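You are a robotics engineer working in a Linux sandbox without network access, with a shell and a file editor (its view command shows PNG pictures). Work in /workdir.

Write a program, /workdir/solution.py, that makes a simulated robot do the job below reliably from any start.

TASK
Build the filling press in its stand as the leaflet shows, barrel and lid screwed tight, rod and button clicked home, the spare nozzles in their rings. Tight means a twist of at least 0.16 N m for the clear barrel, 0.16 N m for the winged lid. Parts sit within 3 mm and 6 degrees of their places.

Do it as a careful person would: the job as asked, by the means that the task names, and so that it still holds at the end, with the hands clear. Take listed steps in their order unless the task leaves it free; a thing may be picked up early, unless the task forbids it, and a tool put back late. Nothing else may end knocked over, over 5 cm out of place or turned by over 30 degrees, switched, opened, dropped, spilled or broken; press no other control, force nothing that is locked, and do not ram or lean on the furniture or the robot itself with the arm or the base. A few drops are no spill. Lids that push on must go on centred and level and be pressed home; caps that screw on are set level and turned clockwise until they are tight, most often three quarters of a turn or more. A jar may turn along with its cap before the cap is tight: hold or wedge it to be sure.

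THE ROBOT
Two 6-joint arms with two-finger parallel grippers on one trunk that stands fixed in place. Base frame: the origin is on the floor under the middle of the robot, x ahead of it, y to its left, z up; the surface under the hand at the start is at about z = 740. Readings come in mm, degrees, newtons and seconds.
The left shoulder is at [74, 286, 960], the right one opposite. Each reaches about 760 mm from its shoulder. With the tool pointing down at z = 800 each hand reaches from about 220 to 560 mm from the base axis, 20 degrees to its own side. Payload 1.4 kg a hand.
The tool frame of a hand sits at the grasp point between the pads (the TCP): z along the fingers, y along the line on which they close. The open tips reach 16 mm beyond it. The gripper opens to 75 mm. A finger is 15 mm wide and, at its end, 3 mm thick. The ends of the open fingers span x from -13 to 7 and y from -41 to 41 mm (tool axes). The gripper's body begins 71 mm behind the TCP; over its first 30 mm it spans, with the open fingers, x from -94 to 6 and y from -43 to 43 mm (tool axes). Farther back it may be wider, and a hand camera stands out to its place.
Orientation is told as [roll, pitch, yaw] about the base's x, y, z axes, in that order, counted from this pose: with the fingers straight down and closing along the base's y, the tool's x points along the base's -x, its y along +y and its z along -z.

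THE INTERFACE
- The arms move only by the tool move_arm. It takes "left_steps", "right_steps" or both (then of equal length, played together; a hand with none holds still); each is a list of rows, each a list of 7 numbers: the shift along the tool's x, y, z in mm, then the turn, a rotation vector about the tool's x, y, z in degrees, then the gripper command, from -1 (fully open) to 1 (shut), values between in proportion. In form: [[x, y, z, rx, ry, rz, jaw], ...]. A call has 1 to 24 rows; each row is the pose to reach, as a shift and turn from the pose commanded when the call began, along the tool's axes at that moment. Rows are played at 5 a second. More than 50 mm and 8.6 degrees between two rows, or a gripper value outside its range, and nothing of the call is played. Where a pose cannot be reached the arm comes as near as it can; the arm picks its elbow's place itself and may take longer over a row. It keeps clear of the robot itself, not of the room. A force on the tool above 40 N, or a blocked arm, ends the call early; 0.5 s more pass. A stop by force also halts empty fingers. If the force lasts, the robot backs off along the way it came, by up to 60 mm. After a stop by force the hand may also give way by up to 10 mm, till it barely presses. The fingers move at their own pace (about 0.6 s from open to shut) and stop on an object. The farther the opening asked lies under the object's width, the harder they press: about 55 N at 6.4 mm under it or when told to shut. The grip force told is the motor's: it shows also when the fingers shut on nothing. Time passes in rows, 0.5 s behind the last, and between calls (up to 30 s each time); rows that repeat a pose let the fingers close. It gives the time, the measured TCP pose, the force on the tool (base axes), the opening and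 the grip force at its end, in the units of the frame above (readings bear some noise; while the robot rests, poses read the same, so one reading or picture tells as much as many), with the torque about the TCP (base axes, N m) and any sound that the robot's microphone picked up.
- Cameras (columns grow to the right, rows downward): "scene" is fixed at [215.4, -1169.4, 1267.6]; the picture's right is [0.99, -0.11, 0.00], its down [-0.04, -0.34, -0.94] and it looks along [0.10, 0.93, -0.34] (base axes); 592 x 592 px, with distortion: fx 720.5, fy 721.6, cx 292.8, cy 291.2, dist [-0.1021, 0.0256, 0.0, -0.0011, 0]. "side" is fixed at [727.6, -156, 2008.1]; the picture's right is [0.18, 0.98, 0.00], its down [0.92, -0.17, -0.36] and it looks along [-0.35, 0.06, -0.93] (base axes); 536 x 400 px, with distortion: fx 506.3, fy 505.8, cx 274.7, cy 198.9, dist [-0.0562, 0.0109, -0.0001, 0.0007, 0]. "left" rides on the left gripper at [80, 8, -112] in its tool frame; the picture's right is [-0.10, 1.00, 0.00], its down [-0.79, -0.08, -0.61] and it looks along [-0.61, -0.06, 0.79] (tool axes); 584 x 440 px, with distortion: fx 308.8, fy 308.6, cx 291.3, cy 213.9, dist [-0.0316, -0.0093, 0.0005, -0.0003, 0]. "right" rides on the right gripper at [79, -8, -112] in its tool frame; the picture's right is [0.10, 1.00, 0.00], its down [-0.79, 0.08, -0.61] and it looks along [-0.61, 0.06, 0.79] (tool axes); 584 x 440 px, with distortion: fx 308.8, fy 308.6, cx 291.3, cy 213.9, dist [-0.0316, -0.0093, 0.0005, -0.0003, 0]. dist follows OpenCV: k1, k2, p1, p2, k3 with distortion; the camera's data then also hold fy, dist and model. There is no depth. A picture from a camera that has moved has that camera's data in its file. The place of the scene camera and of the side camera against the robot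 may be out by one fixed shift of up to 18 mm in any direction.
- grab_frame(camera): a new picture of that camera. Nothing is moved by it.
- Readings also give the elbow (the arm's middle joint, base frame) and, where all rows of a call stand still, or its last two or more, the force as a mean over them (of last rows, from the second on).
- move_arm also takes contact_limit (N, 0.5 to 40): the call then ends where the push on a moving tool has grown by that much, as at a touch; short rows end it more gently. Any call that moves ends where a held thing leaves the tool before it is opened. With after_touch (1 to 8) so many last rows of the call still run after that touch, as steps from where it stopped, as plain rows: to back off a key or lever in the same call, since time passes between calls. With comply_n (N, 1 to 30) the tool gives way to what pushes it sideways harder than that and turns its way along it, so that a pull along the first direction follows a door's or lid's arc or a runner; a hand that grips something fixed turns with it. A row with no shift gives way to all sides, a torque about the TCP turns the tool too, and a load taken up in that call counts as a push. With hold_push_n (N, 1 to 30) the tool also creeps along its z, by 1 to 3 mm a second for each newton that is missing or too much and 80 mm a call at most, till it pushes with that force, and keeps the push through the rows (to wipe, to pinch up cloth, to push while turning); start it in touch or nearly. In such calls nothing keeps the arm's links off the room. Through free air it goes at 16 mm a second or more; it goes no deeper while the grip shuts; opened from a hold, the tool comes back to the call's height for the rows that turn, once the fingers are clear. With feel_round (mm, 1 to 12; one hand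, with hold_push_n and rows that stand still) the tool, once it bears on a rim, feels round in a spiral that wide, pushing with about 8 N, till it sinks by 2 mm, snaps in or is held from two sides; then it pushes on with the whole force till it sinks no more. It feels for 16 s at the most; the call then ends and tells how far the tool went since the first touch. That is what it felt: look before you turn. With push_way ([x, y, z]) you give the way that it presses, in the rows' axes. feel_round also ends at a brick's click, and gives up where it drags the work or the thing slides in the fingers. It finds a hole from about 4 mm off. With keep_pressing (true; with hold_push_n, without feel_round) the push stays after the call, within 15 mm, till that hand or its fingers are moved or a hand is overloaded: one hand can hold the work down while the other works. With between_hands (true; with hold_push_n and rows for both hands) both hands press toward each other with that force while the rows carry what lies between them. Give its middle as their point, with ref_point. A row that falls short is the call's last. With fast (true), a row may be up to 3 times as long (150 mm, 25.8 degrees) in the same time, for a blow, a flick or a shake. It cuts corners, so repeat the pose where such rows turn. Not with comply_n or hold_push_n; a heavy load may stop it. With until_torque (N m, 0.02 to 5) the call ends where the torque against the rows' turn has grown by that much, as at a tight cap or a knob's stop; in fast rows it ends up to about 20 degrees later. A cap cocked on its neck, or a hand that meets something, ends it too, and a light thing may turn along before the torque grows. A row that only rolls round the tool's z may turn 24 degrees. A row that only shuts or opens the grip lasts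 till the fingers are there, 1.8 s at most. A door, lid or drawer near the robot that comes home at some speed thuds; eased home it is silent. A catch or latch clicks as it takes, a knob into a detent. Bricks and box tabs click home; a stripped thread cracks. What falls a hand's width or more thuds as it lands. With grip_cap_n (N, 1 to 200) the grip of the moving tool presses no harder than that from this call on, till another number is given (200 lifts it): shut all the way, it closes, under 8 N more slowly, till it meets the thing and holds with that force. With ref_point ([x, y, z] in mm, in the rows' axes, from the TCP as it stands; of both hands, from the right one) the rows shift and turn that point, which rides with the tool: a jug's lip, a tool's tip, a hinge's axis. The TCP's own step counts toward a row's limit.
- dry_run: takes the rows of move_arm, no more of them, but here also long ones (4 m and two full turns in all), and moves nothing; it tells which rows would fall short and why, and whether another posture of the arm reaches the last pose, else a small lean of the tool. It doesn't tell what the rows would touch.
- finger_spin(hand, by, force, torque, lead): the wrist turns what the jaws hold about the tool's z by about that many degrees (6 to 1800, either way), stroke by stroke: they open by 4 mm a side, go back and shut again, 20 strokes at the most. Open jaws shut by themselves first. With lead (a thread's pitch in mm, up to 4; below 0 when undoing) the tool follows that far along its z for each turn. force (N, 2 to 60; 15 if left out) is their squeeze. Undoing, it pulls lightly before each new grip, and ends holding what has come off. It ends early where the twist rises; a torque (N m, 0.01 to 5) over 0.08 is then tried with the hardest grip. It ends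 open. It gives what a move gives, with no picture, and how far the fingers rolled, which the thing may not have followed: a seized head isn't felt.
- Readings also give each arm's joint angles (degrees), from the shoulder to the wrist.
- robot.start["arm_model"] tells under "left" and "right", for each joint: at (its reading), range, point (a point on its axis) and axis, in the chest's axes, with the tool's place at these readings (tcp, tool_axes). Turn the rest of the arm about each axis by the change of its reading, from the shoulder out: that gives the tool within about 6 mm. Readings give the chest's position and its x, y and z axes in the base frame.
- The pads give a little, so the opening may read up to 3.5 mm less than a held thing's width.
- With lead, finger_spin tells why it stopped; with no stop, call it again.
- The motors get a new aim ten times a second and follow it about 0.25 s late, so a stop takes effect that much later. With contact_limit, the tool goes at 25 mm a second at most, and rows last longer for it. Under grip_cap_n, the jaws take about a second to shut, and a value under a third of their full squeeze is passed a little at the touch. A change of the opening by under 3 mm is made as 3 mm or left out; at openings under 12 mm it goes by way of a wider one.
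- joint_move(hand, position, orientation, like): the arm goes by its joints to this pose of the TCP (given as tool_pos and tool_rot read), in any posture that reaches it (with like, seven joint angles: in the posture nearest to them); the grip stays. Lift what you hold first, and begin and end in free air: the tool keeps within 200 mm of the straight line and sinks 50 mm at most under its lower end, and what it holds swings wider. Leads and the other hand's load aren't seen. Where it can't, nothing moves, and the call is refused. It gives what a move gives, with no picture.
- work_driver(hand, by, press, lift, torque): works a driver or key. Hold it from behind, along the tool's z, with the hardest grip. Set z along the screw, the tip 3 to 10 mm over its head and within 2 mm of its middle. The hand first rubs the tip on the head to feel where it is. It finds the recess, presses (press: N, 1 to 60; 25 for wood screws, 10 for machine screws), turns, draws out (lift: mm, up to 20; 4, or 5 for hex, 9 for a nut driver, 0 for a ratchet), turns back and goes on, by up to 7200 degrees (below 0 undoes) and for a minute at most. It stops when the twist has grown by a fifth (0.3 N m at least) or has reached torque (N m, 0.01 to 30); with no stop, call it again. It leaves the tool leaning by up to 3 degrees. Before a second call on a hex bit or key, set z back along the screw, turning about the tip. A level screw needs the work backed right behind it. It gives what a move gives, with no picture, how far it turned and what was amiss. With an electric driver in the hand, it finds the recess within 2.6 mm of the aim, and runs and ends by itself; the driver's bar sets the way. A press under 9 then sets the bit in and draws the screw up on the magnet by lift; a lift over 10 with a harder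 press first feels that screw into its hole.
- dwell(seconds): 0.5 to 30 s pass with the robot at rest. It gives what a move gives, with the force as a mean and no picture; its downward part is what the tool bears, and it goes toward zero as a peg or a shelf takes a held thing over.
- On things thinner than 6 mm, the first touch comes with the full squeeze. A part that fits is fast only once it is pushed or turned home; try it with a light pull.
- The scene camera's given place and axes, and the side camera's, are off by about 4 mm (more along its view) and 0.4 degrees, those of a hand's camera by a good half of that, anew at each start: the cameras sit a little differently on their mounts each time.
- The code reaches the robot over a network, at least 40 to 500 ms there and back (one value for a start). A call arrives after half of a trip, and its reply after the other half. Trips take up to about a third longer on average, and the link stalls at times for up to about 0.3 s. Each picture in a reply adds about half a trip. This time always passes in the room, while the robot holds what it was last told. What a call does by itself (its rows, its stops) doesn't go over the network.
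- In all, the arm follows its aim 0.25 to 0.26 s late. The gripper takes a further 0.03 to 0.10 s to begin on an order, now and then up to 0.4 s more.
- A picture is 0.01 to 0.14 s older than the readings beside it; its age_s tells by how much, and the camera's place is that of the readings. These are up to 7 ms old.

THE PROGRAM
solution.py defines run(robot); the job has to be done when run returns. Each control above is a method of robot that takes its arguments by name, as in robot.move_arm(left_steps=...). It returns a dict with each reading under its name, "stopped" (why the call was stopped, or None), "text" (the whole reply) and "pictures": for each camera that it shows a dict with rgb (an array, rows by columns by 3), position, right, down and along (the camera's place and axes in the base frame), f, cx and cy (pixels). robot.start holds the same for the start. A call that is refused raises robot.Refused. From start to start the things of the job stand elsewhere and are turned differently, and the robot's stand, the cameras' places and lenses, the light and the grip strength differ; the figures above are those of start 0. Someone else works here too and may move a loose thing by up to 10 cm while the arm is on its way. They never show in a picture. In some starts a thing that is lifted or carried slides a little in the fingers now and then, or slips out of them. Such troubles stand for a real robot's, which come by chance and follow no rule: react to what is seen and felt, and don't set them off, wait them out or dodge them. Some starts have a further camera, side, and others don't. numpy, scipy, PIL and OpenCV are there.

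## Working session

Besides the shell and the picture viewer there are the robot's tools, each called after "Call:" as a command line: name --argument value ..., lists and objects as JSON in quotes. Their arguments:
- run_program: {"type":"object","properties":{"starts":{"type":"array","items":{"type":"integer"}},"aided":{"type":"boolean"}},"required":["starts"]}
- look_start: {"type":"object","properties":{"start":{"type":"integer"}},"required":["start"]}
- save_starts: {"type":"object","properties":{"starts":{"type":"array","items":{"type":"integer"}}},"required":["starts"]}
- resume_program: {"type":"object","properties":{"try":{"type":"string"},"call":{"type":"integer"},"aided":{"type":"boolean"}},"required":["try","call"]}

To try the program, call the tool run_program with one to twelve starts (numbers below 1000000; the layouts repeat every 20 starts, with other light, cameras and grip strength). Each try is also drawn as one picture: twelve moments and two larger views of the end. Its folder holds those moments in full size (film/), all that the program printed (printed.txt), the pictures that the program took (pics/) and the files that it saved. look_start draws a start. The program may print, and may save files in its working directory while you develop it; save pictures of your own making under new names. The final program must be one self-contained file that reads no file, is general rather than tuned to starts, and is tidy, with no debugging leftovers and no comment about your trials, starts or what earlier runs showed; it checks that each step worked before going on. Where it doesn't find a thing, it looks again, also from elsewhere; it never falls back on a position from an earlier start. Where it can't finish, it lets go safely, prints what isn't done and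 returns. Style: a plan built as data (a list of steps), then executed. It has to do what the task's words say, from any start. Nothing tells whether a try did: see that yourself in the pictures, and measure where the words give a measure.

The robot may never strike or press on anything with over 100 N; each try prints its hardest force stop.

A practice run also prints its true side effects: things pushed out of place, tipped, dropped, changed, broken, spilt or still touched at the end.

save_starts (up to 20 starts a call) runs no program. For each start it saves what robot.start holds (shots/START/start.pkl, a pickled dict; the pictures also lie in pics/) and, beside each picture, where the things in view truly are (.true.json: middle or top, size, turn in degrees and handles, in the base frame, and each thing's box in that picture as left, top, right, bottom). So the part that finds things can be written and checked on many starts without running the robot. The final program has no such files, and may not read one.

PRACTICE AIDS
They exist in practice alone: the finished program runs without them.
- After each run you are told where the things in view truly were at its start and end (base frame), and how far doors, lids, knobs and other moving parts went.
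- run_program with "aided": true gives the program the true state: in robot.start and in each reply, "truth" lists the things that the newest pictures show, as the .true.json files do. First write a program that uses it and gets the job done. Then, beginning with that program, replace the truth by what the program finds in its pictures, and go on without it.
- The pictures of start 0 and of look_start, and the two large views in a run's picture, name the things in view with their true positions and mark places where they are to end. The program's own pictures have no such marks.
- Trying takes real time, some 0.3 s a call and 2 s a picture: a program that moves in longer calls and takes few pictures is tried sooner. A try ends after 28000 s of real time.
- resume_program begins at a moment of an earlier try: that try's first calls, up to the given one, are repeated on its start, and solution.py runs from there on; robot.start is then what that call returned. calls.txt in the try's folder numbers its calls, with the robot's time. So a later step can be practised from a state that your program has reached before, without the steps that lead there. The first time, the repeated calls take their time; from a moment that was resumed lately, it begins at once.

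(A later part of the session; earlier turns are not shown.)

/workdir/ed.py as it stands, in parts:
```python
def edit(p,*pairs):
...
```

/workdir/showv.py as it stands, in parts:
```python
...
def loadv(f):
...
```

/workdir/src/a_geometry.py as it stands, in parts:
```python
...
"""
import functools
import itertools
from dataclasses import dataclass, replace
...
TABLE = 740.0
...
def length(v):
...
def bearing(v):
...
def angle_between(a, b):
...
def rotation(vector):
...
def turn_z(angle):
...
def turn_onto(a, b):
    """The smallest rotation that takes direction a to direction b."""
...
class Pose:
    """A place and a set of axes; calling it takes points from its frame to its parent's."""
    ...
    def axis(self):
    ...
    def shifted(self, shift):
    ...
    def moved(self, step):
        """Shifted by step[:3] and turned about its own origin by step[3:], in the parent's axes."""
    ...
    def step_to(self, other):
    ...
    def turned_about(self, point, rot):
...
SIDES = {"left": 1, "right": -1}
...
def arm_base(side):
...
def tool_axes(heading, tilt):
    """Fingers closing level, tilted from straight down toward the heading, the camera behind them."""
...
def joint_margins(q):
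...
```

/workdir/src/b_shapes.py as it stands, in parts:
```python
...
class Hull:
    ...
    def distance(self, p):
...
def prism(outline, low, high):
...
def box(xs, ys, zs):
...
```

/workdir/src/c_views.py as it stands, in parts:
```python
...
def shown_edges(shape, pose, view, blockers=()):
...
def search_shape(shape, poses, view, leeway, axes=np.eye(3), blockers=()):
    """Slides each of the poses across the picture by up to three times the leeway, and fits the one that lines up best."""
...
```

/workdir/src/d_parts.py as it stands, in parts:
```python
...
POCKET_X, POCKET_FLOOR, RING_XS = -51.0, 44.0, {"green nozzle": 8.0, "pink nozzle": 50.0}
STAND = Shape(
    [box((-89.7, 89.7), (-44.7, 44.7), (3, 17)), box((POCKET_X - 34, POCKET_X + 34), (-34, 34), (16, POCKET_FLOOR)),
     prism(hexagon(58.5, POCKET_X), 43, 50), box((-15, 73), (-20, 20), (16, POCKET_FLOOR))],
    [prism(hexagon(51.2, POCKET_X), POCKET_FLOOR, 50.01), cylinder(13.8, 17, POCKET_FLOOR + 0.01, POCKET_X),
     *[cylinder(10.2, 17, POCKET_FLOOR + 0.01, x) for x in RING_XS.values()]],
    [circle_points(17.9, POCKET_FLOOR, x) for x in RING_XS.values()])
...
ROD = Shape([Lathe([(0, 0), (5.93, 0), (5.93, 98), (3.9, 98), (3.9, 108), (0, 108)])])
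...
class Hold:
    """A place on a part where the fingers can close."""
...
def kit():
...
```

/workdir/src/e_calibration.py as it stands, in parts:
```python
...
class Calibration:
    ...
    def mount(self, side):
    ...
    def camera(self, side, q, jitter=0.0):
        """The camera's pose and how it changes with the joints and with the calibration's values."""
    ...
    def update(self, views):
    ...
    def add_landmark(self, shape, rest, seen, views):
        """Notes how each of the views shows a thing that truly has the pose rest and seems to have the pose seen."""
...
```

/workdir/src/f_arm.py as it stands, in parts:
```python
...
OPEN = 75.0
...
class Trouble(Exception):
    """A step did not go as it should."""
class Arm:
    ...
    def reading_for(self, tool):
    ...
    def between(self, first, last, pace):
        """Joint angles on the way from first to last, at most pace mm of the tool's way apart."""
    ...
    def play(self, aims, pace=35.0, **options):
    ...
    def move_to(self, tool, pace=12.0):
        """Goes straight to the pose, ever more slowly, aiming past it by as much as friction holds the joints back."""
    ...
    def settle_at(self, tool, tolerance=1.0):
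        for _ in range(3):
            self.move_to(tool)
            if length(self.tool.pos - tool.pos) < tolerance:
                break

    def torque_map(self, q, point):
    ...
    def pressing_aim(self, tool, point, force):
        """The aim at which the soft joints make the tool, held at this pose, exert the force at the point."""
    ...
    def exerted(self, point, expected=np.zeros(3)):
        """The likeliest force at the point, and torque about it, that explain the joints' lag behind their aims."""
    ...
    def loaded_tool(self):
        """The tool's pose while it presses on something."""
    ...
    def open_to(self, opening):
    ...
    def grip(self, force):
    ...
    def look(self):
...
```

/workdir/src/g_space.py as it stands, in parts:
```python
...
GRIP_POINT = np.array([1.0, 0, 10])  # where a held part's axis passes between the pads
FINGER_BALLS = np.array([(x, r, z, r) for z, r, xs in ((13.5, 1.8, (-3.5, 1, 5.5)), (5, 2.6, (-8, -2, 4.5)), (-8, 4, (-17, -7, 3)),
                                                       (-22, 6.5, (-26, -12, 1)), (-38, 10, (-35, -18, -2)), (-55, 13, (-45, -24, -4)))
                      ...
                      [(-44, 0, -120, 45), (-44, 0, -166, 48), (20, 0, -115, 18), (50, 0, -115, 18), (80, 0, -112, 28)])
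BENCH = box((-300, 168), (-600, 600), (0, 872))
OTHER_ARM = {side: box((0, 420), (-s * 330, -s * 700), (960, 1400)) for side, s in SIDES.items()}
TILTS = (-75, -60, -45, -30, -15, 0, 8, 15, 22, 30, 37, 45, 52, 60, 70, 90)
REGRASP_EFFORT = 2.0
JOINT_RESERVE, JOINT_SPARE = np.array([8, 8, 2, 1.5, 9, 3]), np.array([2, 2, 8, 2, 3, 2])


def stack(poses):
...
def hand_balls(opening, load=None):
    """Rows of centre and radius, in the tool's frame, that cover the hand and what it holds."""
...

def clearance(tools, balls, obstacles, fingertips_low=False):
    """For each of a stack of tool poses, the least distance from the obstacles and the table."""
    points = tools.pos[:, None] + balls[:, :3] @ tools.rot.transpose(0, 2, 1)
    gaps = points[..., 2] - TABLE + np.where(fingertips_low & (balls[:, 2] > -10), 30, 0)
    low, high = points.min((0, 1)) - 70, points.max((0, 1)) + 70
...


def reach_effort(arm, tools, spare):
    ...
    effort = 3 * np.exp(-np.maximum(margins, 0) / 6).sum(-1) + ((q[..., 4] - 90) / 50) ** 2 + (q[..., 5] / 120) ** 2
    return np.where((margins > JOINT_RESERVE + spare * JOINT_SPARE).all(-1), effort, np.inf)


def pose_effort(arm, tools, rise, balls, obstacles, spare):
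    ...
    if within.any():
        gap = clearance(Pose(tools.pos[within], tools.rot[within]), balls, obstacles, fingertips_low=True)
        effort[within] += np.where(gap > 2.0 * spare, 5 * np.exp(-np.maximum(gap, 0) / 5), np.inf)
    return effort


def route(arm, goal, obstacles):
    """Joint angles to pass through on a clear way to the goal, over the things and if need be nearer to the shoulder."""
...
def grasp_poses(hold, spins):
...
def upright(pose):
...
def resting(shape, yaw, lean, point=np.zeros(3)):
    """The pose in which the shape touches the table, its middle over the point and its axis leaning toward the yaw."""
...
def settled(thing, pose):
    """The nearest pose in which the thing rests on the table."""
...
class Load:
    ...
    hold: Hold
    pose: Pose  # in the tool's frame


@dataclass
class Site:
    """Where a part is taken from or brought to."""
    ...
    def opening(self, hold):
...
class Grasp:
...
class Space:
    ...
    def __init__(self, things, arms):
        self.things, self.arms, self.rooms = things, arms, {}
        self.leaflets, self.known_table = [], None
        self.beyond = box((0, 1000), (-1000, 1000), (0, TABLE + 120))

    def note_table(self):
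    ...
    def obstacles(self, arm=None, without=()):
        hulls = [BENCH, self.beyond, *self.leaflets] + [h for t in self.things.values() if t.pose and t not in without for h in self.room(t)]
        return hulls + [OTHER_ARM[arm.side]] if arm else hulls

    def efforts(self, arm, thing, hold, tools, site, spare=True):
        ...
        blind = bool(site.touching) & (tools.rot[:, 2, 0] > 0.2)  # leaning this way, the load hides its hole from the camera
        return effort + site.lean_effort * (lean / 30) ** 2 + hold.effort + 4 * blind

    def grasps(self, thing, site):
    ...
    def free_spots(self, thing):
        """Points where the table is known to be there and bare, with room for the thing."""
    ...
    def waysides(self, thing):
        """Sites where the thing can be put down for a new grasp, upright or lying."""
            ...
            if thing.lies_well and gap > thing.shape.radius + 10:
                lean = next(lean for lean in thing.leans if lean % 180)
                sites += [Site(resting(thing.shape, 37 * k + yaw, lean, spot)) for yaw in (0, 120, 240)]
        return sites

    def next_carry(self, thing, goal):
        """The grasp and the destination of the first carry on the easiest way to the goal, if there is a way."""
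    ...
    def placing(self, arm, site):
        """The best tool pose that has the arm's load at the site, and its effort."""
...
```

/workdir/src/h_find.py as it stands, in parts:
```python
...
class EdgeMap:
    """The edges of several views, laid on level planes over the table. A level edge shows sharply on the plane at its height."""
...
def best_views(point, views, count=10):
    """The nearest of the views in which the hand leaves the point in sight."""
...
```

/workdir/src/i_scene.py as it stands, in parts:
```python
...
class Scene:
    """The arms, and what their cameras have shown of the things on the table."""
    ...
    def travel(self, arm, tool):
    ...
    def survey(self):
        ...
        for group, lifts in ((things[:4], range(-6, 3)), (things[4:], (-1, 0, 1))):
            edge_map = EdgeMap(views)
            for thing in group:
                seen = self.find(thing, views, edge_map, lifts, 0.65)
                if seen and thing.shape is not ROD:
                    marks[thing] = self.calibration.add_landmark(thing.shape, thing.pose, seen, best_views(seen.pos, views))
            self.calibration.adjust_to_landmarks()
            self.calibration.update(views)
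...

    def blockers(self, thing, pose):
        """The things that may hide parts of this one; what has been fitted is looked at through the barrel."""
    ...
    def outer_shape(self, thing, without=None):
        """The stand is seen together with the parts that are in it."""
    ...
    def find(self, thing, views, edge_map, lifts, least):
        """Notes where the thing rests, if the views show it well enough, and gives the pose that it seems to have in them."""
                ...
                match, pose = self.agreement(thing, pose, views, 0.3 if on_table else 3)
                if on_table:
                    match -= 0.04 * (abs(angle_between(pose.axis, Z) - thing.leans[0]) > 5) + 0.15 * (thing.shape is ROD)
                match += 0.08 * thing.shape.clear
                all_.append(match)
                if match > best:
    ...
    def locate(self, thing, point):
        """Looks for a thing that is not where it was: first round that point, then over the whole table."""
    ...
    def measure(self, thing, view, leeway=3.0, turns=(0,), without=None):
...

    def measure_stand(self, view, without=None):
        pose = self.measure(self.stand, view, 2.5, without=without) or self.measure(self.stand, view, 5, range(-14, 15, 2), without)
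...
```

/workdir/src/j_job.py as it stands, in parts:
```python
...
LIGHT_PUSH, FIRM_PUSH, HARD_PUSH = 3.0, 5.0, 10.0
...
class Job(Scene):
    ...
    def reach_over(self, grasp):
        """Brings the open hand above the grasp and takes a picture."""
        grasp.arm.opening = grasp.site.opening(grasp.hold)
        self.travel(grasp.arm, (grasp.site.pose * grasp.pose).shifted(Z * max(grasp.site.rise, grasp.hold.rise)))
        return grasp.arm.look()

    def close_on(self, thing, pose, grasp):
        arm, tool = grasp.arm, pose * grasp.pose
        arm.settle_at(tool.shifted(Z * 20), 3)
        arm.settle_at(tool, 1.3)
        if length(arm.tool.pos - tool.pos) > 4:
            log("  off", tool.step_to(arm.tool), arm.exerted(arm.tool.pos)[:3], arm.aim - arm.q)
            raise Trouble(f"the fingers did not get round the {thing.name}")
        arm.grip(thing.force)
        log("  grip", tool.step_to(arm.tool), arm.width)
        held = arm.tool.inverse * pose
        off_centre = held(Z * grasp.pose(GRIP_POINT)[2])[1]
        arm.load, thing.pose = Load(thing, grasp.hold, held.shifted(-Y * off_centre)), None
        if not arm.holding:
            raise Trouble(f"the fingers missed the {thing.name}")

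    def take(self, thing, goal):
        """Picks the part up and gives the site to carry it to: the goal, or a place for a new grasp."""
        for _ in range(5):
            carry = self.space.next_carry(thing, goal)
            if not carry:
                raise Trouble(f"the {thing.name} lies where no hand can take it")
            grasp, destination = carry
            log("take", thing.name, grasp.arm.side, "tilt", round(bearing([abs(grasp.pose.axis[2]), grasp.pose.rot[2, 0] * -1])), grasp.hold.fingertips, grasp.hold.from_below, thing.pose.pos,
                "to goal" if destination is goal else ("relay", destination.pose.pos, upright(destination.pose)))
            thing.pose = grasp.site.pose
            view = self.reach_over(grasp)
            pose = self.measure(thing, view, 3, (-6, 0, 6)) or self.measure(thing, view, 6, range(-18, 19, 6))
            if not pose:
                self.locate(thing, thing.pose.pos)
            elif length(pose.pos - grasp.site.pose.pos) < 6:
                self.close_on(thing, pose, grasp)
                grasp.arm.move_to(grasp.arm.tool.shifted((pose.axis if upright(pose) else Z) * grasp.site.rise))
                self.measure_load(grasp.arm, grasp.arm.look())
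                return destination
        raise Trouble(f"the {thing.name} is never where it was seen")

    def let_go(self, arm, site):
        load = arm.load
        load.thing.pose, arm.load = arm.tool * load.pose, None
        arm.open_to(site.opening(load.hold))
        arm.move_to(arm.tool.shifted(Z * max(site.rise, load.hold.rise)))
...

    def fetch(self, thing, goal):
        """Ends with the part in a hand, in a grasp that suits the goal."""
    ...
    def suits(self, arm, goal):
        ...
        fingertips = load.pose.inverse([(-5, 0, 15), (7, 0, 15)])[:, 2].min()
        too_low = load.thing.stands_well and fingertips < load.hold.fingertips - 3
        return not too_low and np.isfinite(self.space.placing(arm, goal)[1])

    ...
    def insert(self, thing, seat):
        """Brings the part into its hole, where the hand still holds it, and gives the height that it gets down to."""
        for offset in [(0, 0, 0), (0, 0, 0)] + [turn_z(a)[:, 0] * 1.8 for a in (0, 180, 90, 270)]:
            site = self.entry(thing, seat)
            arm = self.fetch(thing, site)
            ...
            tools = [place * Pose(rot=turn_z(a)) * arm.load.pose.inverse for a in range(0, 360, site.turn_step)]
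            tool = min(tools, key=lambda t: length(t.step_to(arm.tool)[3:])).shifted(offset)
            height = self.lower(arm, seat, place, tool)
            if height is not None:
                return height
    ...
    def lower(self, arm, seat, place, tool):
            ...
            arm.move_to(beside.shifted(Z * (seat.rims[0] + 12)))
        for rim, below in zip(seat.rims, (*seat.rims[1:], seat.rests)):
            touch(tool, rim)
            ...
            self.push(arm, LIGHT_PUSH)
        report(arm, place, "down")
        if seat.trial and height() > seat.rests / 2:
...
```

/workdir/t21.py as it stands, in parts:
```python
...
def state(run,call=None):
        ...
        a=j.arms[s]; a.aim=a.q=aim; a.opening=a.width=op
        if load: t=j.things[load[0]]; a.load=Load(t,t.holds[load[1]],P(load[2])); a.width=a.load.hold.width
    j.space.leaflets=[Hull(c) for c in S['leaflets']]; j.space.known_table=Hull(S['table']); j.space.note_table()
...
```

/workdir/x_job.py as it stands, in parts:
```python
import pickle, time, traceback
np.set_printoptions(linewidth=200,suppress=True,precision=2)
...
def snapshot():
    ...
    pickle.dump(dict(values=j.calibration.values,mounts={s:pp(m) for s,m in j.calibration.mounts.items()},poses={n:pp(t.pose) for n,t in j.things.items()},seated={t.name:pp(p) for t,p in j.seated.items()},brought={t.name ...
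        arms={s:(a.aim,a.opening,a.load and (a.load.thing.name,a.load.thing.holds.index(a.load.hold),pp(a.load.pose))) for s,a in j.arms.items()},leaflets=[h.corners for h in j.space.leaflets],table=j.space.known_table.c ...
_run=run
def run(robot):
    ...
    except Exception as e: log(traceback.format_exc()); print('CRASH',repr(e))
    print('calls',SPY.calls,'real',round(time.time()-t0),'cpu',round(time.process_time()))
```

```bash
cd /workdir && python3 - <<'E'
from ed import *
edit('src/a_geometry.py',("import functools\n","import copy\nimport functools\n"))
edit('src/f_arm.py',
("""        for _ in range(3):
            self.move_to(tool)
            if length(self.tool.pos - tool.pos) < tolerance:
                break
""","""        for share in (1, 1, 1.5, 2.5, 2.5):
            self.move_to(tool)
            if length(self.tool.pos - tool.pos) < tolerance * share:
                break
"""))
edit('src/g_space.py',
("BENCH = box((-300, 168), (-600, 600), (0, 872))","""TRUNK = [box((-300, 168), (-600, 600), (0, 872)),
         *[prism([(arm_base(side) + turn_z(a)[:, 0] * 72)[:2] for a in range(15, 360, 30)], 0, 1000) for side in SIDES]]"""),
("hulls = [BENCH, self.beyond","hulls = [*TRUNK, self.beyond"),
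("np.array([2, 2, 8, 2, 3, 2])","np.array([4, 4, 18, 5, 6, 4])"),
("""def clearance(tools, balls, obstacles, fingertips_low=False):
    \"\"\"For each of a stack of tool poses, the least distance from the obstacles and the table.\"\"\"""",
"""def clearance(tools, balls, obstacles, fingertips_low=False, floor=TABLE):
    \"\"\"For each of a stack of tool poses, the least distance from the obstacles and the floor.\"\"\""""),
("gaps = points[..., 2] - TABLE +","gaps = points[..., 2] - floor +"),
("""    return np.where((margins > JOINT_RESERVE + spare * JOINT_SPARE).all(-1), effort, np.inf)
""","""    effort += 8 * spare * np.clip(1 - (margins - JOINT_RESERVE) / JOINT_SPARE, 0, 1).sum(-1)
    return np.where((margins > JOINT_RESERVE).all(-1), effort, np.inf)
"""),
("""        gap = clearance(Pose(tools.pos[within], tools.rot[within]), balls, obstacles, fingertips_low=True)
        effort[within] += np.where(gap > 2.0 * spare, 5 * np.exp(-np.maximum(gap, 0) / 5), np.inf)
""","""        tools = Pose(tools.pos[within], tools.rot[within])
        gap, from_trunk = clearance(tools, balls, obstacles, fingertips_low=True), clearance(tools, balls, TRUNK, floor=0)
        effort[within] += np.where(gap > 2.0 * spare, 5 * np.exp(-abs(gap) / 5) + 4 * np.exp(-abs(from_trunk) / 12), np.inf)
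"""),
("""    pose: Pose  # in the tool's frame

""","""    pose: Pose     # in the tool's frame
    gripped: Pose  # the same as the fingers took it, or after it last slid

"""),
("""        self.leaflets, self.known_table = [], None
""","""        self.leaflets, self.known_table = [], None
        self.failures = []  # the arms and tool poses of grasps that did not work
"""),
("""        return effort + site.lean_effort * (lean / 30) ** 2 + hold.effort + 4 * blind
""","""        failed = sum((np.linalg.norm(tools.pos - tool.pos, axis=1) < 40) & ((tools.rot * tool.rot).sum((1, 2)) > 2.75)
                     for failing, tool in self.failures if failing is arm)
        return effort + site.lean_effort * (lean / 30) ** 2 + hold.effort + 4 * blind + 3 * failed
"""),
("""                lean = next(lean for lean in thing.leans if lean % 180)
                sites += [Site(resting(thing.shape, 37 * k + yaw, lean, spot)) for yaw in (0, 120, 240)]""",
"""                sites += [Site(resting(thing.shape, 37 * k + yaw, thing.lying_lean, spot)) for yaw in (0, 120, 240)]"""))
s=open('src/g_space.py').read().rstrip('\n')+'''

    # ------------------------------------------------------------ parts that no proper grasp suits

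    def loose_grasp(self, thing):
        """The easiest pinch in any heading; a part that cannot be taken lying is pinched so that the hand can tip it up."""
        corners, middle = thing.pose(thing.shape.corners), thing.pose(thing.shape.centre)
        best = np.inf, None
        for arm, heading in itertools.product(self.arms.values(), range(0, 360, 15)):
            way = turn_z(heading)[:, 1]
            across = (corners - middle) @ way
            hold = Hold(round(np.ptp(across)), round(max(middle[2] - TABLE - 10, 4)), play=14, loose=True)
            if hold.width < OPEN - 10:
                foot = Pose([*(middle + way * (across.max() + across.min()) / 2)[:2], TABLE], turn_z(heading))
                tools = foot * grasp_poses(hold, (0,))
                efforts = self.efforts(arm, thing, hold, tools, Site(foot, lean_effort=0.1)) + hold.width / 3
                if not thing.lies_well:
                    efforts += [min(angle_between(rotation(way * (tilt - end)) @ thing.pose.axis, Z) for end in range(-55, 56, 22)) / 3
                                for tilt in TILTS]
                k = efforts.argmin()
                if efforts[k] < best[0]:
                    best = efforts[k], Grasp(arm, hold, thing.pose.inverse * Pose(tools.pos[k], tools.rot[k]), Site(thing.pose))
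        return best[1]

    def letting_down(self, arm):
        """The tool pose, if any, that has the load just over a free spot and as nearly as can be upright, or lying if it lies well."""
        thing, held = arm.load.thing, arm.load.pose
        axes = np.array([tool_axes(heading, tilt) for tilt in range(-75, 76, 5) for heading in range(0, 360, 30)])
        amiss = abs(np.degrees(np.arccos(np.clip(axes[:, 2] @ held.axis, -1, 1))) - (thing.lying_lean if thing.lies_well else 0))
        feet = np.c_[(axes @ held(thing.shape.centre))[:, :2], (axes[:, 2] @ held(thing.shape.corners).T).min(1)]
        best = np.inf, None
        for (spot, gap), drop in itertools.product(self.free_spots(thing)[:8], (2, 10, 18)):
            tools = Pose(spot + Z * drop - feet, axes)
            efforts = self.efforts(arm, thing, arm.load.hold, tools, Site(Pose(spot), lean_effort=0.3), spare=False)
            efforts += amiss / (12 if thing.lies_well else 3) + drop / 4 + 200 / gap
            if efforts.min() < best[0]:
                best = efforts.min(), Pose(tools.pos[efforts.argmin()], axes[efforts.argmin()])
        return best[1]

    def best_drag(self, thing):
        """The arm, the pose in which its shut fingertips rest on the part, and the shift that draws it to a better place."""
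        corners, middle = thing.pose(thing.shape.corners), thing.pose(thing.shape.centre)
        others, best = self.obstacles(without=[thing]), (np.inf, None)
        axes = np.array([tool_axes(heading, tilt) @ turn_z(roll) for heading in range(-90, 91, 10)
                         for tilt in range(0, 66, 5) for roll in (-90, 0, 90)])
        for arm, heading in itertools.product(self.arms.values(), range(0, 360, 20)):
            way = turn_z(heading)[:, 0]
            gaps = [min(hull.distance(corners + way * far).min() for hull in others) for far in np.linspace(0, DRAG, 6)]
            end = middle + way * DRAG
            if min(gaps) < min(gaps[0], 8) - 1 or self.known_table.distance(end * [1, 1, 0] + Z * (TABLE - 50)) > 0:
                continue
            point = np.r_[(middle + way * 0.6 * thing.shape.high[1])[:2], corners[:, 2].max()]
            tools = Pose(point - axes @ FINGERTIP, axes)
            efforts = np.maximum(*(self.efforts(arm, thing, Hold(0, 0, play=0), tools.shifted(way * far), Site(thing.pose, 35))
                                   for far in (0, DRAG)))
            efforts += abs(length((end - arm_base(arm.side))[:2]) - 400) / 5 - min(gaps[-1], 50) / 5
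            if efforts.min() < best[0]:
                best = efforts.min(), (arm, Pose(tools.pos[efforts.argmin()], axes[efforts.argmin()]), way * DRAG)
        return best[1]


'''
s=s.replace("REGRASP_EFFORT = 2.0\n","REGRASP_EFFORT = 2.0\nDRAG = 80.0\n").replace("FINGER_BALLS = np","FINGERTIP = np.array([1.0, 0, 15])\nFINGER_BALLS = np",1)
open('src/g_space.py','w').write(s)

edit('src/i_scene.py',
("""        if on_table:
""" if False else """                match += 0.08 * thing.shape.clear
""","""                if self.space.known_table:
                    match -= max(self.space.known_table.distance(pose(thing.shape.centre) * [1, 1, 0] + Z * 600), 0) / 1500
                match += 0.08 * thing.shape.clear
"""),
("""            edge_map = EdgeMap(views)
            for thing in group:
                seen = self.find(thing, views, edge_map, lifts, 0.65)
                if seen and thing.shape is not ROD:
                    marks[thing] = self.calibration.add_landmark(thing.shape, thing.pose, seen, best_views(seen.pos, views))
""","""            marks.update(self.find_landmarks(group, views, lifts))
"""),
("""    def blockers(self, thing, pose):""","""    def find_landmarks(self, things, views, lifts):
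        edge_map, marks = EdgeMap(views), {}
        for thing in things:
            seen = self.find(thing, views, edge_map, lifts, 0.65)
            if seen and thing.shape is not ROD:
                marks[thing] = self.calibration.add_landmark(thing.shape, thing.pose, seen, best_views(seen.pos, views))
        return marks

    def blockers(self, thing, pose):"""))
between('src/i_scene.py',"    def measure_stand(self",None,'''    def shows_stand(self, view):
        return len(shown_edges(STAND, self.stand.pose, view)) > 250

    def glance_at_stand(self, view):
        """A view of the stand from the nearest pose that shows it well; the hand then goes back to where it was."""
        arm, trial = self.arms[view.side], copy.copy(view)
        aim, tool, obstacles = arm.aim, arm.tool, self.space.obstacles(arm)
        ahead = np.cross(tool.rot[:, 1], Z)
        for dip, back in sorted(itertools.product((0, 10, 20, 30), (0, 40, 80, 120, 160)), key=lambda pair: pair[0] + pair[1] / 4):
            pose = tool.moved(np.r_[Z * 15 - ahead * back, tool.rot[:, 1] * dip])
            trial.move_to(pose * self.calibration.mount(arm.side))
            if (joint_margins(arm.reading_for(pose)).min() > 2 and len(shown_edges(STAND, self.stand.pose, trial)) > 400
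                    and clearance(stack([pose]), hand_balls(arm.width, arm.load), obstacles)[0] > 12):
                self.travel(arm, pose)
                view = arm.look()
                arm.play(route(arm, aim, obstacles))
                log("  glance", dip, back)
                break
        return view

    def measure_stand(self, view, without=None):
        """The stand's pose as this view shows it. Where that shows too little, a second view tells how far off it is."""
        whole = view if self.shows_stand(view) else self.glance_at_stand(view)
        pose = self.measure(self.stand, whole, 2.5, without=without) or self.measure(self.stand, whole, 5, range(-14, 15, 2), without)
        if not pose:
            self.locate(self.stand, self.stand.pose.pos)
        for thing, seat in self.seated.items():
            thing.pose = thing.pose and self.stand.pose * seat
        if not pose:
            raise Trouble("the stand was not seen where it had been")
        if whole is view:
            return pose
        shape = self.outer_shape(self.stand, without)
        sight = turn_onto(Z, pose([POCKET_X, 0, 120]) - view.camera.pos)
        fit = search_shape(shape, [pose], view, (1.2, 1.2, 0.1, 0.01, 0.01, 0.01), sight, self.blockers(self.stand, pose))
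        log("  refined", round(fit.match, 2), fit.count, pose.step_to(fit.pose)[:3], view=view, items=[(shape, fit.pose)])
        return fit.pose if fit.match > 0.65 and fit.count > 80 else pose

    def measure_load(self, arm, view):
        """Finds the part between the fingers, where it may have slid or turned."""
        load, tool = arm.load, arm.tool
        if not arm.holding:
            raise Trouble(f"the {load.thing.name} is not in the fingers as it should be")
        if load.hold.loose:
            return
        shape, gripped, leeway = load.thing.shape, tool * load.gripped, (1.5, 1, 1.5, 0.5, 2, 1)
        fit = first = search_shape(shape, [gripped], view, leeway, tool.rot)
        slid = search_shape(shape, [gripped.shifted(gripped.axis * far) for far in range(-15, 16, 3)], view, (0.6, *leeway[1:]), tool.rot)
        log("   slid?", round(slid.match, 2), round(first.match, 2), gripped.step_to(slid.pose)) if length(slid.pose.pos - first.pose.pos) > 2 else None
        if slid.match > fit.match + 0.05:
            fit = slid
        if fit.match < 0.68:
            turned = [gripped.turned_about(tool(GRIP_POINT), rotation(tool.rot[:, 1] * turn)) for turn in range(-30, 31, 3)]
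            wider = search_shape(shape, turned, view, (5, 1, 5, 1, 3, 1.5), tool.rot)
            log("   wider", round(wider.match, 2), round(fit.match, 2), load.pose.step_to(tool.inverse * wider.pose))
            fit = wider if wider.match > max(fit.match + 0.12, 0.6) else fit
        log("  in hand", round(fit.match, 2), fit.count, load.gripped.step_to(tool.inverse * fit.pose), view=view, items=[(shape, fit.pose)])
        if fit.match > 0.4:
            load.pose = tool.inverse * fit.pose
            load.gripped = load.gripped if fit is first else load.pose


''')
between('src/j_job.py',"    def close_on(self","    def fetch(self",'''    def close_on(self, thing, pose, grasp):
        arm, tool = grasp.arm, pose * grasp.pose
        arm.settle_at(tool.shifted(Z * 20), 3)
        arm.settle_at(tool, 1.3)
        if length(arm.tool.pos - tool.pos) > 5:
            log("  off", tool.step_to(arm.tool), arm.exerted(arm.tool.pos)[:3], arm.aim - arm.q)
            raise Trouble(f"the fingers did not get round the {thing.name}")
        before = tool.step_to(arm.tool)[:3]
        arm.grip(thing.force)
        log("  grip", before, tool.step_to(arm.tool)[:3], arm.width)
        held = arm.tool.inverse * pose
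        held = held.shifted(-Y * held(Z * grasp.pose(GRIP_POINT)[2])[1])
        arm.load, thing.pose = Load(thing, grasp.hold, held, held), None
        if not arm.holding:
            raise Trouble(f"the fingers missed the {thing.name}")
        self.space.failures.pop()

    def take(self, thing, goal):
        """Picks the part up and gives the site to carry it to: the goal, a place for a new grasp, or None for any free spot."""
        for _ in range(8):
            grasp, destination = self.space.next_carry(thing, goal) or (self.space.loose_grasp(thing), None)
            if not grasp:
                self.drag(thing)
                continue
            log("take", thing.name, grasp.arm.side, "tilt", round(bearing([abs(grasp.pose.axis[2]), grasp.pose.rot[2, 0] * -1])), grasp.hold.fingertips, grasp.hold.from_below, thing.pose.pos,
                "to goal" if destination is goal else destination and ("relay", destination.pose.pos, upright(destination.pose)))
            thing.pose = grasp.site.pose
            pose = self.measure_loose(thing, self.reach_over(grasp))
            if pose and length(pose.pos - grasp.site.pose.pos) < 7:
                self.close_on(thing, pose, grasp)
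                grasp.arm.move_to(grasp.arm.tool.shifted((pose.axis if upright(pose) else Z) * grasp.site.rise))
                self.measure_load(grasp.arm, grasp.arm.look())
                return destination
            self.space.failures.pop()
        raise Trouble(f"the {thing.name} is never where it was seen")

    def measure_loose(self, thing, view):
        """The pose of a loose part as the view shows it; if it doesn't, the part is looked for and None is given."""
        pose = self.measure(thing, view, 3, (-6, 0, 6)) or self.measure(thing, view, 6, range(-18, 19, 6))
        if not pose:
            self.locate(thing, thing.pose.pos)
        return pose

    def drag(self, thing):
        """Draws a part that the fingers cannot get round to a better place, with the shut fingertips resting on it."""
        choice = self.space.best_drag(thing)
        if not choice:
            raise Trouble(f"the {thing.name} lies where no hand can get at it")
        (arm, tool, shift), planned = choice, thing.pose
        log("drag", thing.name, arm.side, tool.pos, round(angle_between(tool.axis, -Z)), shift)
        arm.opening = 0.0
        self.travel(arm, tool.shifted(Z * 35))
        pose = self.measure_loose(thing, arm.look())
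        if pose:
            tool = tool.shifted(pose.pos - planned.pos)
            arm.settle_at(tool.shifted(Z * 8), 2)
            arm.move_to(tool.shifted(-Z * 8), pace=3)
            start = arm.loaded_tool()
            arm.play([arm.pressing_aim(start.shifted(shift * k), start(FINGERTIP) + shift * k, -Z * FIRM_PUSH) for k in np.linspace(0, 1, 20)])
            log("  dragged", tool.step_to(start)[:3], start.step_to(arm.loaded_tool())[:3], SPY.tr(thing.name))
            arm.move_to(arm.tool.shifted(Z * 35))
            thing.pose = thing.pose.shifted(shift)
            self.locate(thing, thing.pose.pos)

    def let_go(self, arm, site):
        load = arm.load
        load.thing.pose, arm.load = arm.tool * load.pose, None
        arm.open_to(site.opening(load.hold))
        arm.move_to(arm.tool.shifted(Z * max(site.rise, load.hold.rise)))

    def put_down(self, arm, site=None):
        """Sets the load on the table, at the site if the hand can get there."""
        thing = arm.load.thing
        if not site or np.isinf(self.space.placing(arm, site)[1]):
            sites = [] if arm.load.hold.loose else self.space.waysides(thing)
            site = min(sites, key=lambda s: self.space.placing(arm, s)[1], default=None)
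            if not site or np.isinf(self.space.placing(arm, site)[1]):
                return self.let_down(arm)
        self.travel(arm, self.space.placing(arm, site)[0].shifted(Z * 30))
        self.measure_load(arm, arm.look())
        tool = self.space.placing(arm, site)[0]
        arm.move_to(tool.shifted(Z * 6))
        arm.move_to(tool.shifted(-Z * 2), pace=4)
        log("  put down", tool.step_to(arm.tool))
        self.let_go(arm, site)
        thing.pose = settled(thing, thing.pose)

    def let_down(self, arm):
        """Lets the load go just over the table, and looks how it has come to rest."""
        thing, tool = arm.load.thing, self.space.letting_down(arm)
        if not tool:
            raise Trouble(f"there is no place to put the {thing.name} down")
        log("  let down", tool.pos, round(angle_between(tool.axis, -Z)), "lean", round(angle_between((tool * arm.load.pose).axis, Z)))
        self.travel(arm, tool.shifted(Z * 30))
        arm.settle_at(tool, 2)
        self.let_go(arm, Site(tool))
        self.locate(thing, thing.pose.pos)

''')
edit('src/j_job.py',
("""        \"\"\"Brings the open hand above the grasp and takes a picture.\"\"\"
""","""        \"\"\"Brings the open hand above the grasp and takes a picture. The grasp counts as failed till the fingers hold the part.\"\"\"
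        self.space.failures.append((grasp.arm, grasp.site.pose * grasp.pose))
"""),
("""                return grasp.arm
        raise Trouble(f"no hand can get at""","""                return grasp.arm
            self.space.failures.pop()
        raise Trouble(f"no hand can get at"""),
("""        too_low = load.thing.stands_well and fingertips < load.hold.fingertips - 3
        return not too_low and""","""        too_low = load.thing.stands_well and fingertips < load.hold.fingertips - 3
        return not too_low and not load.hold.loose and"""),
("""        for offset in [(0, 0, 0), (0, 0, 0)] + [turn_z(a)[:, 0] * 1.8 for a in (0, 180, 90, 270)]:
""","""        for ahead in (0, 2.5, -2.5, 0, 5, -5):
"""),
("""[3:])).shifted(offset)
            height = self.lower(arm, seat, place, tool)
""","""[3:]))
            height = self.lower(arm, seat, place, tool.shifted(np.cross(tool.rot[:, 1], Z) * ahead))
"""))
between('src/j_job.py',"        for rim, below in zip(seat.rims","        report(arm, place, \"down\")",'''        def gets_below(level):
            """Feels for the hole for as long as the load stands above this height."""
            for search in SEARCHES:
                if height() > level:
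                    self.feel(arm, tool.shifted(Z * (height() - 2)), place(Z * (height() - 2)), seat.cap, *search)
                    report(arm, place, "rocked")
            return height() < level

        for rim, below in zip(seat.rims, (*seat.rims[1:], seat.rests)):
            touch(tool, rim)
            if height() > rim + 6 or not gets_below(rim - min(3.5, (rim - below) / 2)):
                return None
            tool = tool.shifted((arm.loaded_tool().pos - tool.pos) * [1, 1, 0])
        if seat.drops:
            arm.settle_at(tool.shifted(Z * min(seat.rests + 12, height())))
            arm.move_to(tool.shifted(Z * seat.rests), pace=4)
        else:
            self.push(arm, LIGHT_PUSH)
            if height() > seat.rests + 4.5 and gets_below(seat.rests + 4.5):
                self.push(arm, LIGHT_PUSH)
''')
edit('x_resume.py',("a.load=Load(t,t.holds[load[1]],P(load[2]))","a.load=Load(t,t.holds[load[1]] if isinstance(load[1],int) else Hold(*load[1]),P(load[2]),P(load[2]))"))
edit('t21.py',("a.load=Load(t,t.holds[load[1]],P(load[2]))","a.load=Load(t,t.holds[load[1]] if isinstance(load[1],int) else Hold(*load[1]),P(load[2]),P(load[2]))"))
edit('x_job.py',("a.load.thing.holds.index(a.load.hold)","tuple(vars(a.load.hold).values())"),("'cpu',round(time.process_time()))","'cpu',round(time.process_time()),'MB',resource.getrusage(0).ru_maxrss//1000)"),("import pickle, time,","import resource, pickle, time,"))
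E
cat > t29.py <<'E'
from t21 import *
import time
for run,n in (('034_start2','yellow nozzle'),('035_start14','green nozzle'),('034_start4','ring'),('035_start12','yellow nozzle'),('034_start9','green nozzle')):
    j=state(run); t=j.things[n]; t0=time.time()
    c=j.space.next_carry(t,j.entry(t,SEATS[n])); g=j.space.loose_grasp(t); d=j.space.best_drag(t)
    desc=lambda g:g and (g.arm.side,g.hold.width,round(bearing(-(g.site.pose*g.pose).rot[:,0])),round(angle_between((g.site.pose*g.pose).axis,-Z)))
    print(run,n,'carry',c and desc(c[0]),'loose',desc(g),'drag',d and (d[0].side,d[1].pos,round(angle_between(d[1].axis,-Z)),d[1].rot[2,1].round(1),d[2]),round(time.time()-t0,1))
    if g:
        h=g.pose.inverse; g.arm.load=Load(t,g.hold,h,h); t.pose=None; t0=time.time(); r=j.space.letting_down(g.arm); print('   ',r.pos,angle_between(r.axis,-Z),angle_between((r*h).axis,Z),round(time.time()-t0,1))
E
python3 t29.py
cat > t30.py <<'E'
from showv import *
import re,dev
# replay in-hand measurements of long parts with the new slide test
class A: holding=True
def lg(*a,**k):
    if 'slid' in a[0] or 'wider' in a[0]: print('   ',tag,*a)
dev.log=lg; n=0
for d in sorted(glob.glob('runs/'+sys.argv[1])):
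    L=open(d+'/log.txt').read().split('\n')
    for l in L:
        if 'in hand' in l:
            c=int(l.split()[0]); step=np.array(re.search(r'\[(.*)\]',l)[1].split(),float)
            v,items,_=loadv(f'{d}/v{c}_hand_.pkl'); sh,P=items[0]; tool=v.blockers[0][1]
            H=tool.inverse*P; H0=Pose(H.pos-step[:3],rotation(-step[3:])@H.rot)
            t=[t for t in kit().values() if t.shape is sh][0]; a=A(); a.tool=tool; a.load=Load(t,t.holds[0],H0,H0); tag=(d[5:],c,t.name); n+=1
            Scene.measure_load(None,a,v)
            if a.load.gripped is not H0: print('SLID',tag,H0.step_to(a.load.pose))
print(n)
E
python3 t30.py '03[45]_*' | cut -c1-140 | grep -B1 SLID
```

```text
034_start2 yellow nozzle carry None loose None drag None 0.5
035_start14 green nozzle carry None loose ('left', 41, 75, 0) drag ('left', array([524.03, 189.86, 785.38]), 5, np.float64(0.0), array([-75.18,  27.36,   0.  ])) 0.6
    [427.14 201.71 761.  ] 0.0 69.0 0.2
034_start4 ring carry None loose None drag ('right', array([727.76, -96.94, 765.61]), 45, np.float64(0.7), array([-61.28, -51.42,   0.  ])) 0.3
035_start12 yellow nozzle carry ('left', 26.6, -81, 0) loose ('left', 27, -75, 15) drag ('right', array([227.26, 287.34, 790.13]), 40, np.float64(0.0), array([ 13.89, -78.78,   0.  ])) 0.7
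    [397.85 299.99 763.74] 34.999999999999986 50.0 0.3
034_start9 green nozzle carry ('left', 26.6, 30, 15) loose ('left', 26, -75, 30) drag None 0.3
    [274.99 -47.5  761.25] 34.999999999999986 65.0 0.4
    ('034_start1', 183, 'barrel')    slid? 0.71 0.64 [ 2.77  7.61 -3.35 -0.48 -0.04  0.36]
SLID ('034_start1', 183, 'barrel') [-3.34  0.04  8.11 -0.11  0.43 -0.4 ]
--
    ('034_start10', 185, 'barrel')    wider 0.78 0.66 [-5.17 -1.01  3.54  0.19 -4.21 -0.52]
SLID ('034_start10', 185, 'barrel') [-5.17 -1.01  3.54  0.19 -4.21 -0.52]
--
    ('034_start10', 495, 'barrel')    slid? 0.69 0.59 [-0.64  0.68 -3.74  0.58  0.05 -0.08]
SLID ('034_start10', 495, 'barrel') [ 3.37  0.85  1.67 -0.03 -0.51  0.3 ]
    ('034_start10', 499, 'barrel')    slid? 0.7 0.61 [-1.01  1.21  2.59  0.18  0.17 -0.34]
SLID ('034_start10', 499, 'barrel') [ 2.3  -0.5  -1.91 -0.03  0.23  0.35]
--
    ('034_start11', 228, 'barrel')    slid? 0.75 0.45 [ -0.1   -1.3  -18.2    0.1    0.88   0.49]
SLID ('034_start11', 228, 'barrel') [ 8.12 -0.73 16.32  0.32  0.6  -0.74]
--
    ('034_start11', 231, 'barrel')    wider 0.62 0.63 [ 2.17  0.43  6.25 -0.12 -2.84  0.12]
SLID ('034_start11', 246, 'barrel') [-0.17  0.08  1.62  0.05 -0.27 -0.11]
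    ('034_start11', 564, 'lid')    wider 0.78 0.63 [ 0.08  0.05 -0.5  -0.54  4.16 -0.37]
SLID ('034_start11', 564, 'lid') [ 0.08  0.05 -0.5  -0.54  4.16 -0.37]
SLID ('034_start8', 190, 'barrel') [ 0.83  1.79  0.79 -0.24  0.48 -0.85]
SLID ('034_start8', 209, 'barrel') [-0.47  0.48 -0.5   0.03 -0.34 -0.  ]
--
    ('035_start13', 451, 'rod')    slid? 0.76 0.63 [  0.08   0.11 -12.72  -0.68   1.24   0.03]
SLID ('035_start13', 451, 'rod') [ 9.17 -0.11  8.81  0.01  1.41 -0.02]
    ('035_start13', 465, 'rod')    slid? 0.74 0.64 [ -0.28   2.04 -10.1    0.8    0.76  -0.6 ]
SLID ('035_start13', 465, 'rod') [ 7.09  1.77  7.27 -0.26  0.29  1.2 ]
--
    ('035_start19', 459, 'barrel')    wider 0.7 0.68 [ 7.61 -0.13 10.86 -0.18  0.83  0.14]
SLID ('035_start19', 459, 'barrel') [ 3.76 -1.03 17.17  0.39  0.08 -0.42]
--
    ('035_start19', 521, 'barrel')    wider 0.67 0.67 [ 0.51 -0.18 -0.27  0.1   0.42 -0.06]
SLID ('035_start19', 670, 'rod') [-0.24 -0.49 -0.76  0.21 -0.71 -0.32]
--
    ('035_start7', 537, 'barrel')    wider 0.7 0.58 [-7.46  0.44  3.35 -0.22 -6.05  0.16]
SLID ('035_start7', 537, 'barrel') [-7.46  0.44  3.35 -0.22 -6.05  0.16]
```

```bash
cd /workdir && ls && wc -l src/*.py x_*.py && cat mk.sh && free -m
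```

```text
bak
dev.py
dry.npy
ed.py
kin.py
lay.py
lg.sh
lib0.py
lib1.py
lib2.py
log.txt
meas.py
mk.sh
montage.py
o1.txt
o2.txt
pics
runs
sfm.py
shots
showv.py
solution.py
src
start0
surv.py
t1.py
t10.py
t11.py
t12.py
t13.py
t14.py
t15.py
t16.py
t17.py
t18.py
t19.py
t2.py
t20.py
t21.py
t22.py
t23.py
t24.py
t25.py
t26.py
t27.py
t28.py
t29.py
t3.py
t30.py
t4.py
t5.py
t6.py
t7.py
t8.py
t9.py
v
x_aided.py
x_e1.py
x_fric.py
x_job.py
x_resume.py
x_run.py
x_survey.py
   193 src/a_geometry.py
   175 src/b_shapes.py
   169 src/c_views.py
   101 src/d_parts.py
   196 src/e_calibration.py
   133 src/f_arm.py
   334 src/g_space.py
   106 src/h_find.py
   221 src/i_scene.py
   522 src/j_job.py
    39 x_aided.py
    13 x_e1.py
    20 x_fric.py
    65 x_job.py
    28 x_resume.py
    16 x_run.py
    20 x_survey.py
  2351 total
#!/bin/bash
cat /workdir/src/[a-y]_*.py "$@" > /workdir/solution.py
               total        used        free      shared  buff/cache   available
Mem:            3984         320        3700          13         175        3664
Swap:              0           0           0
```

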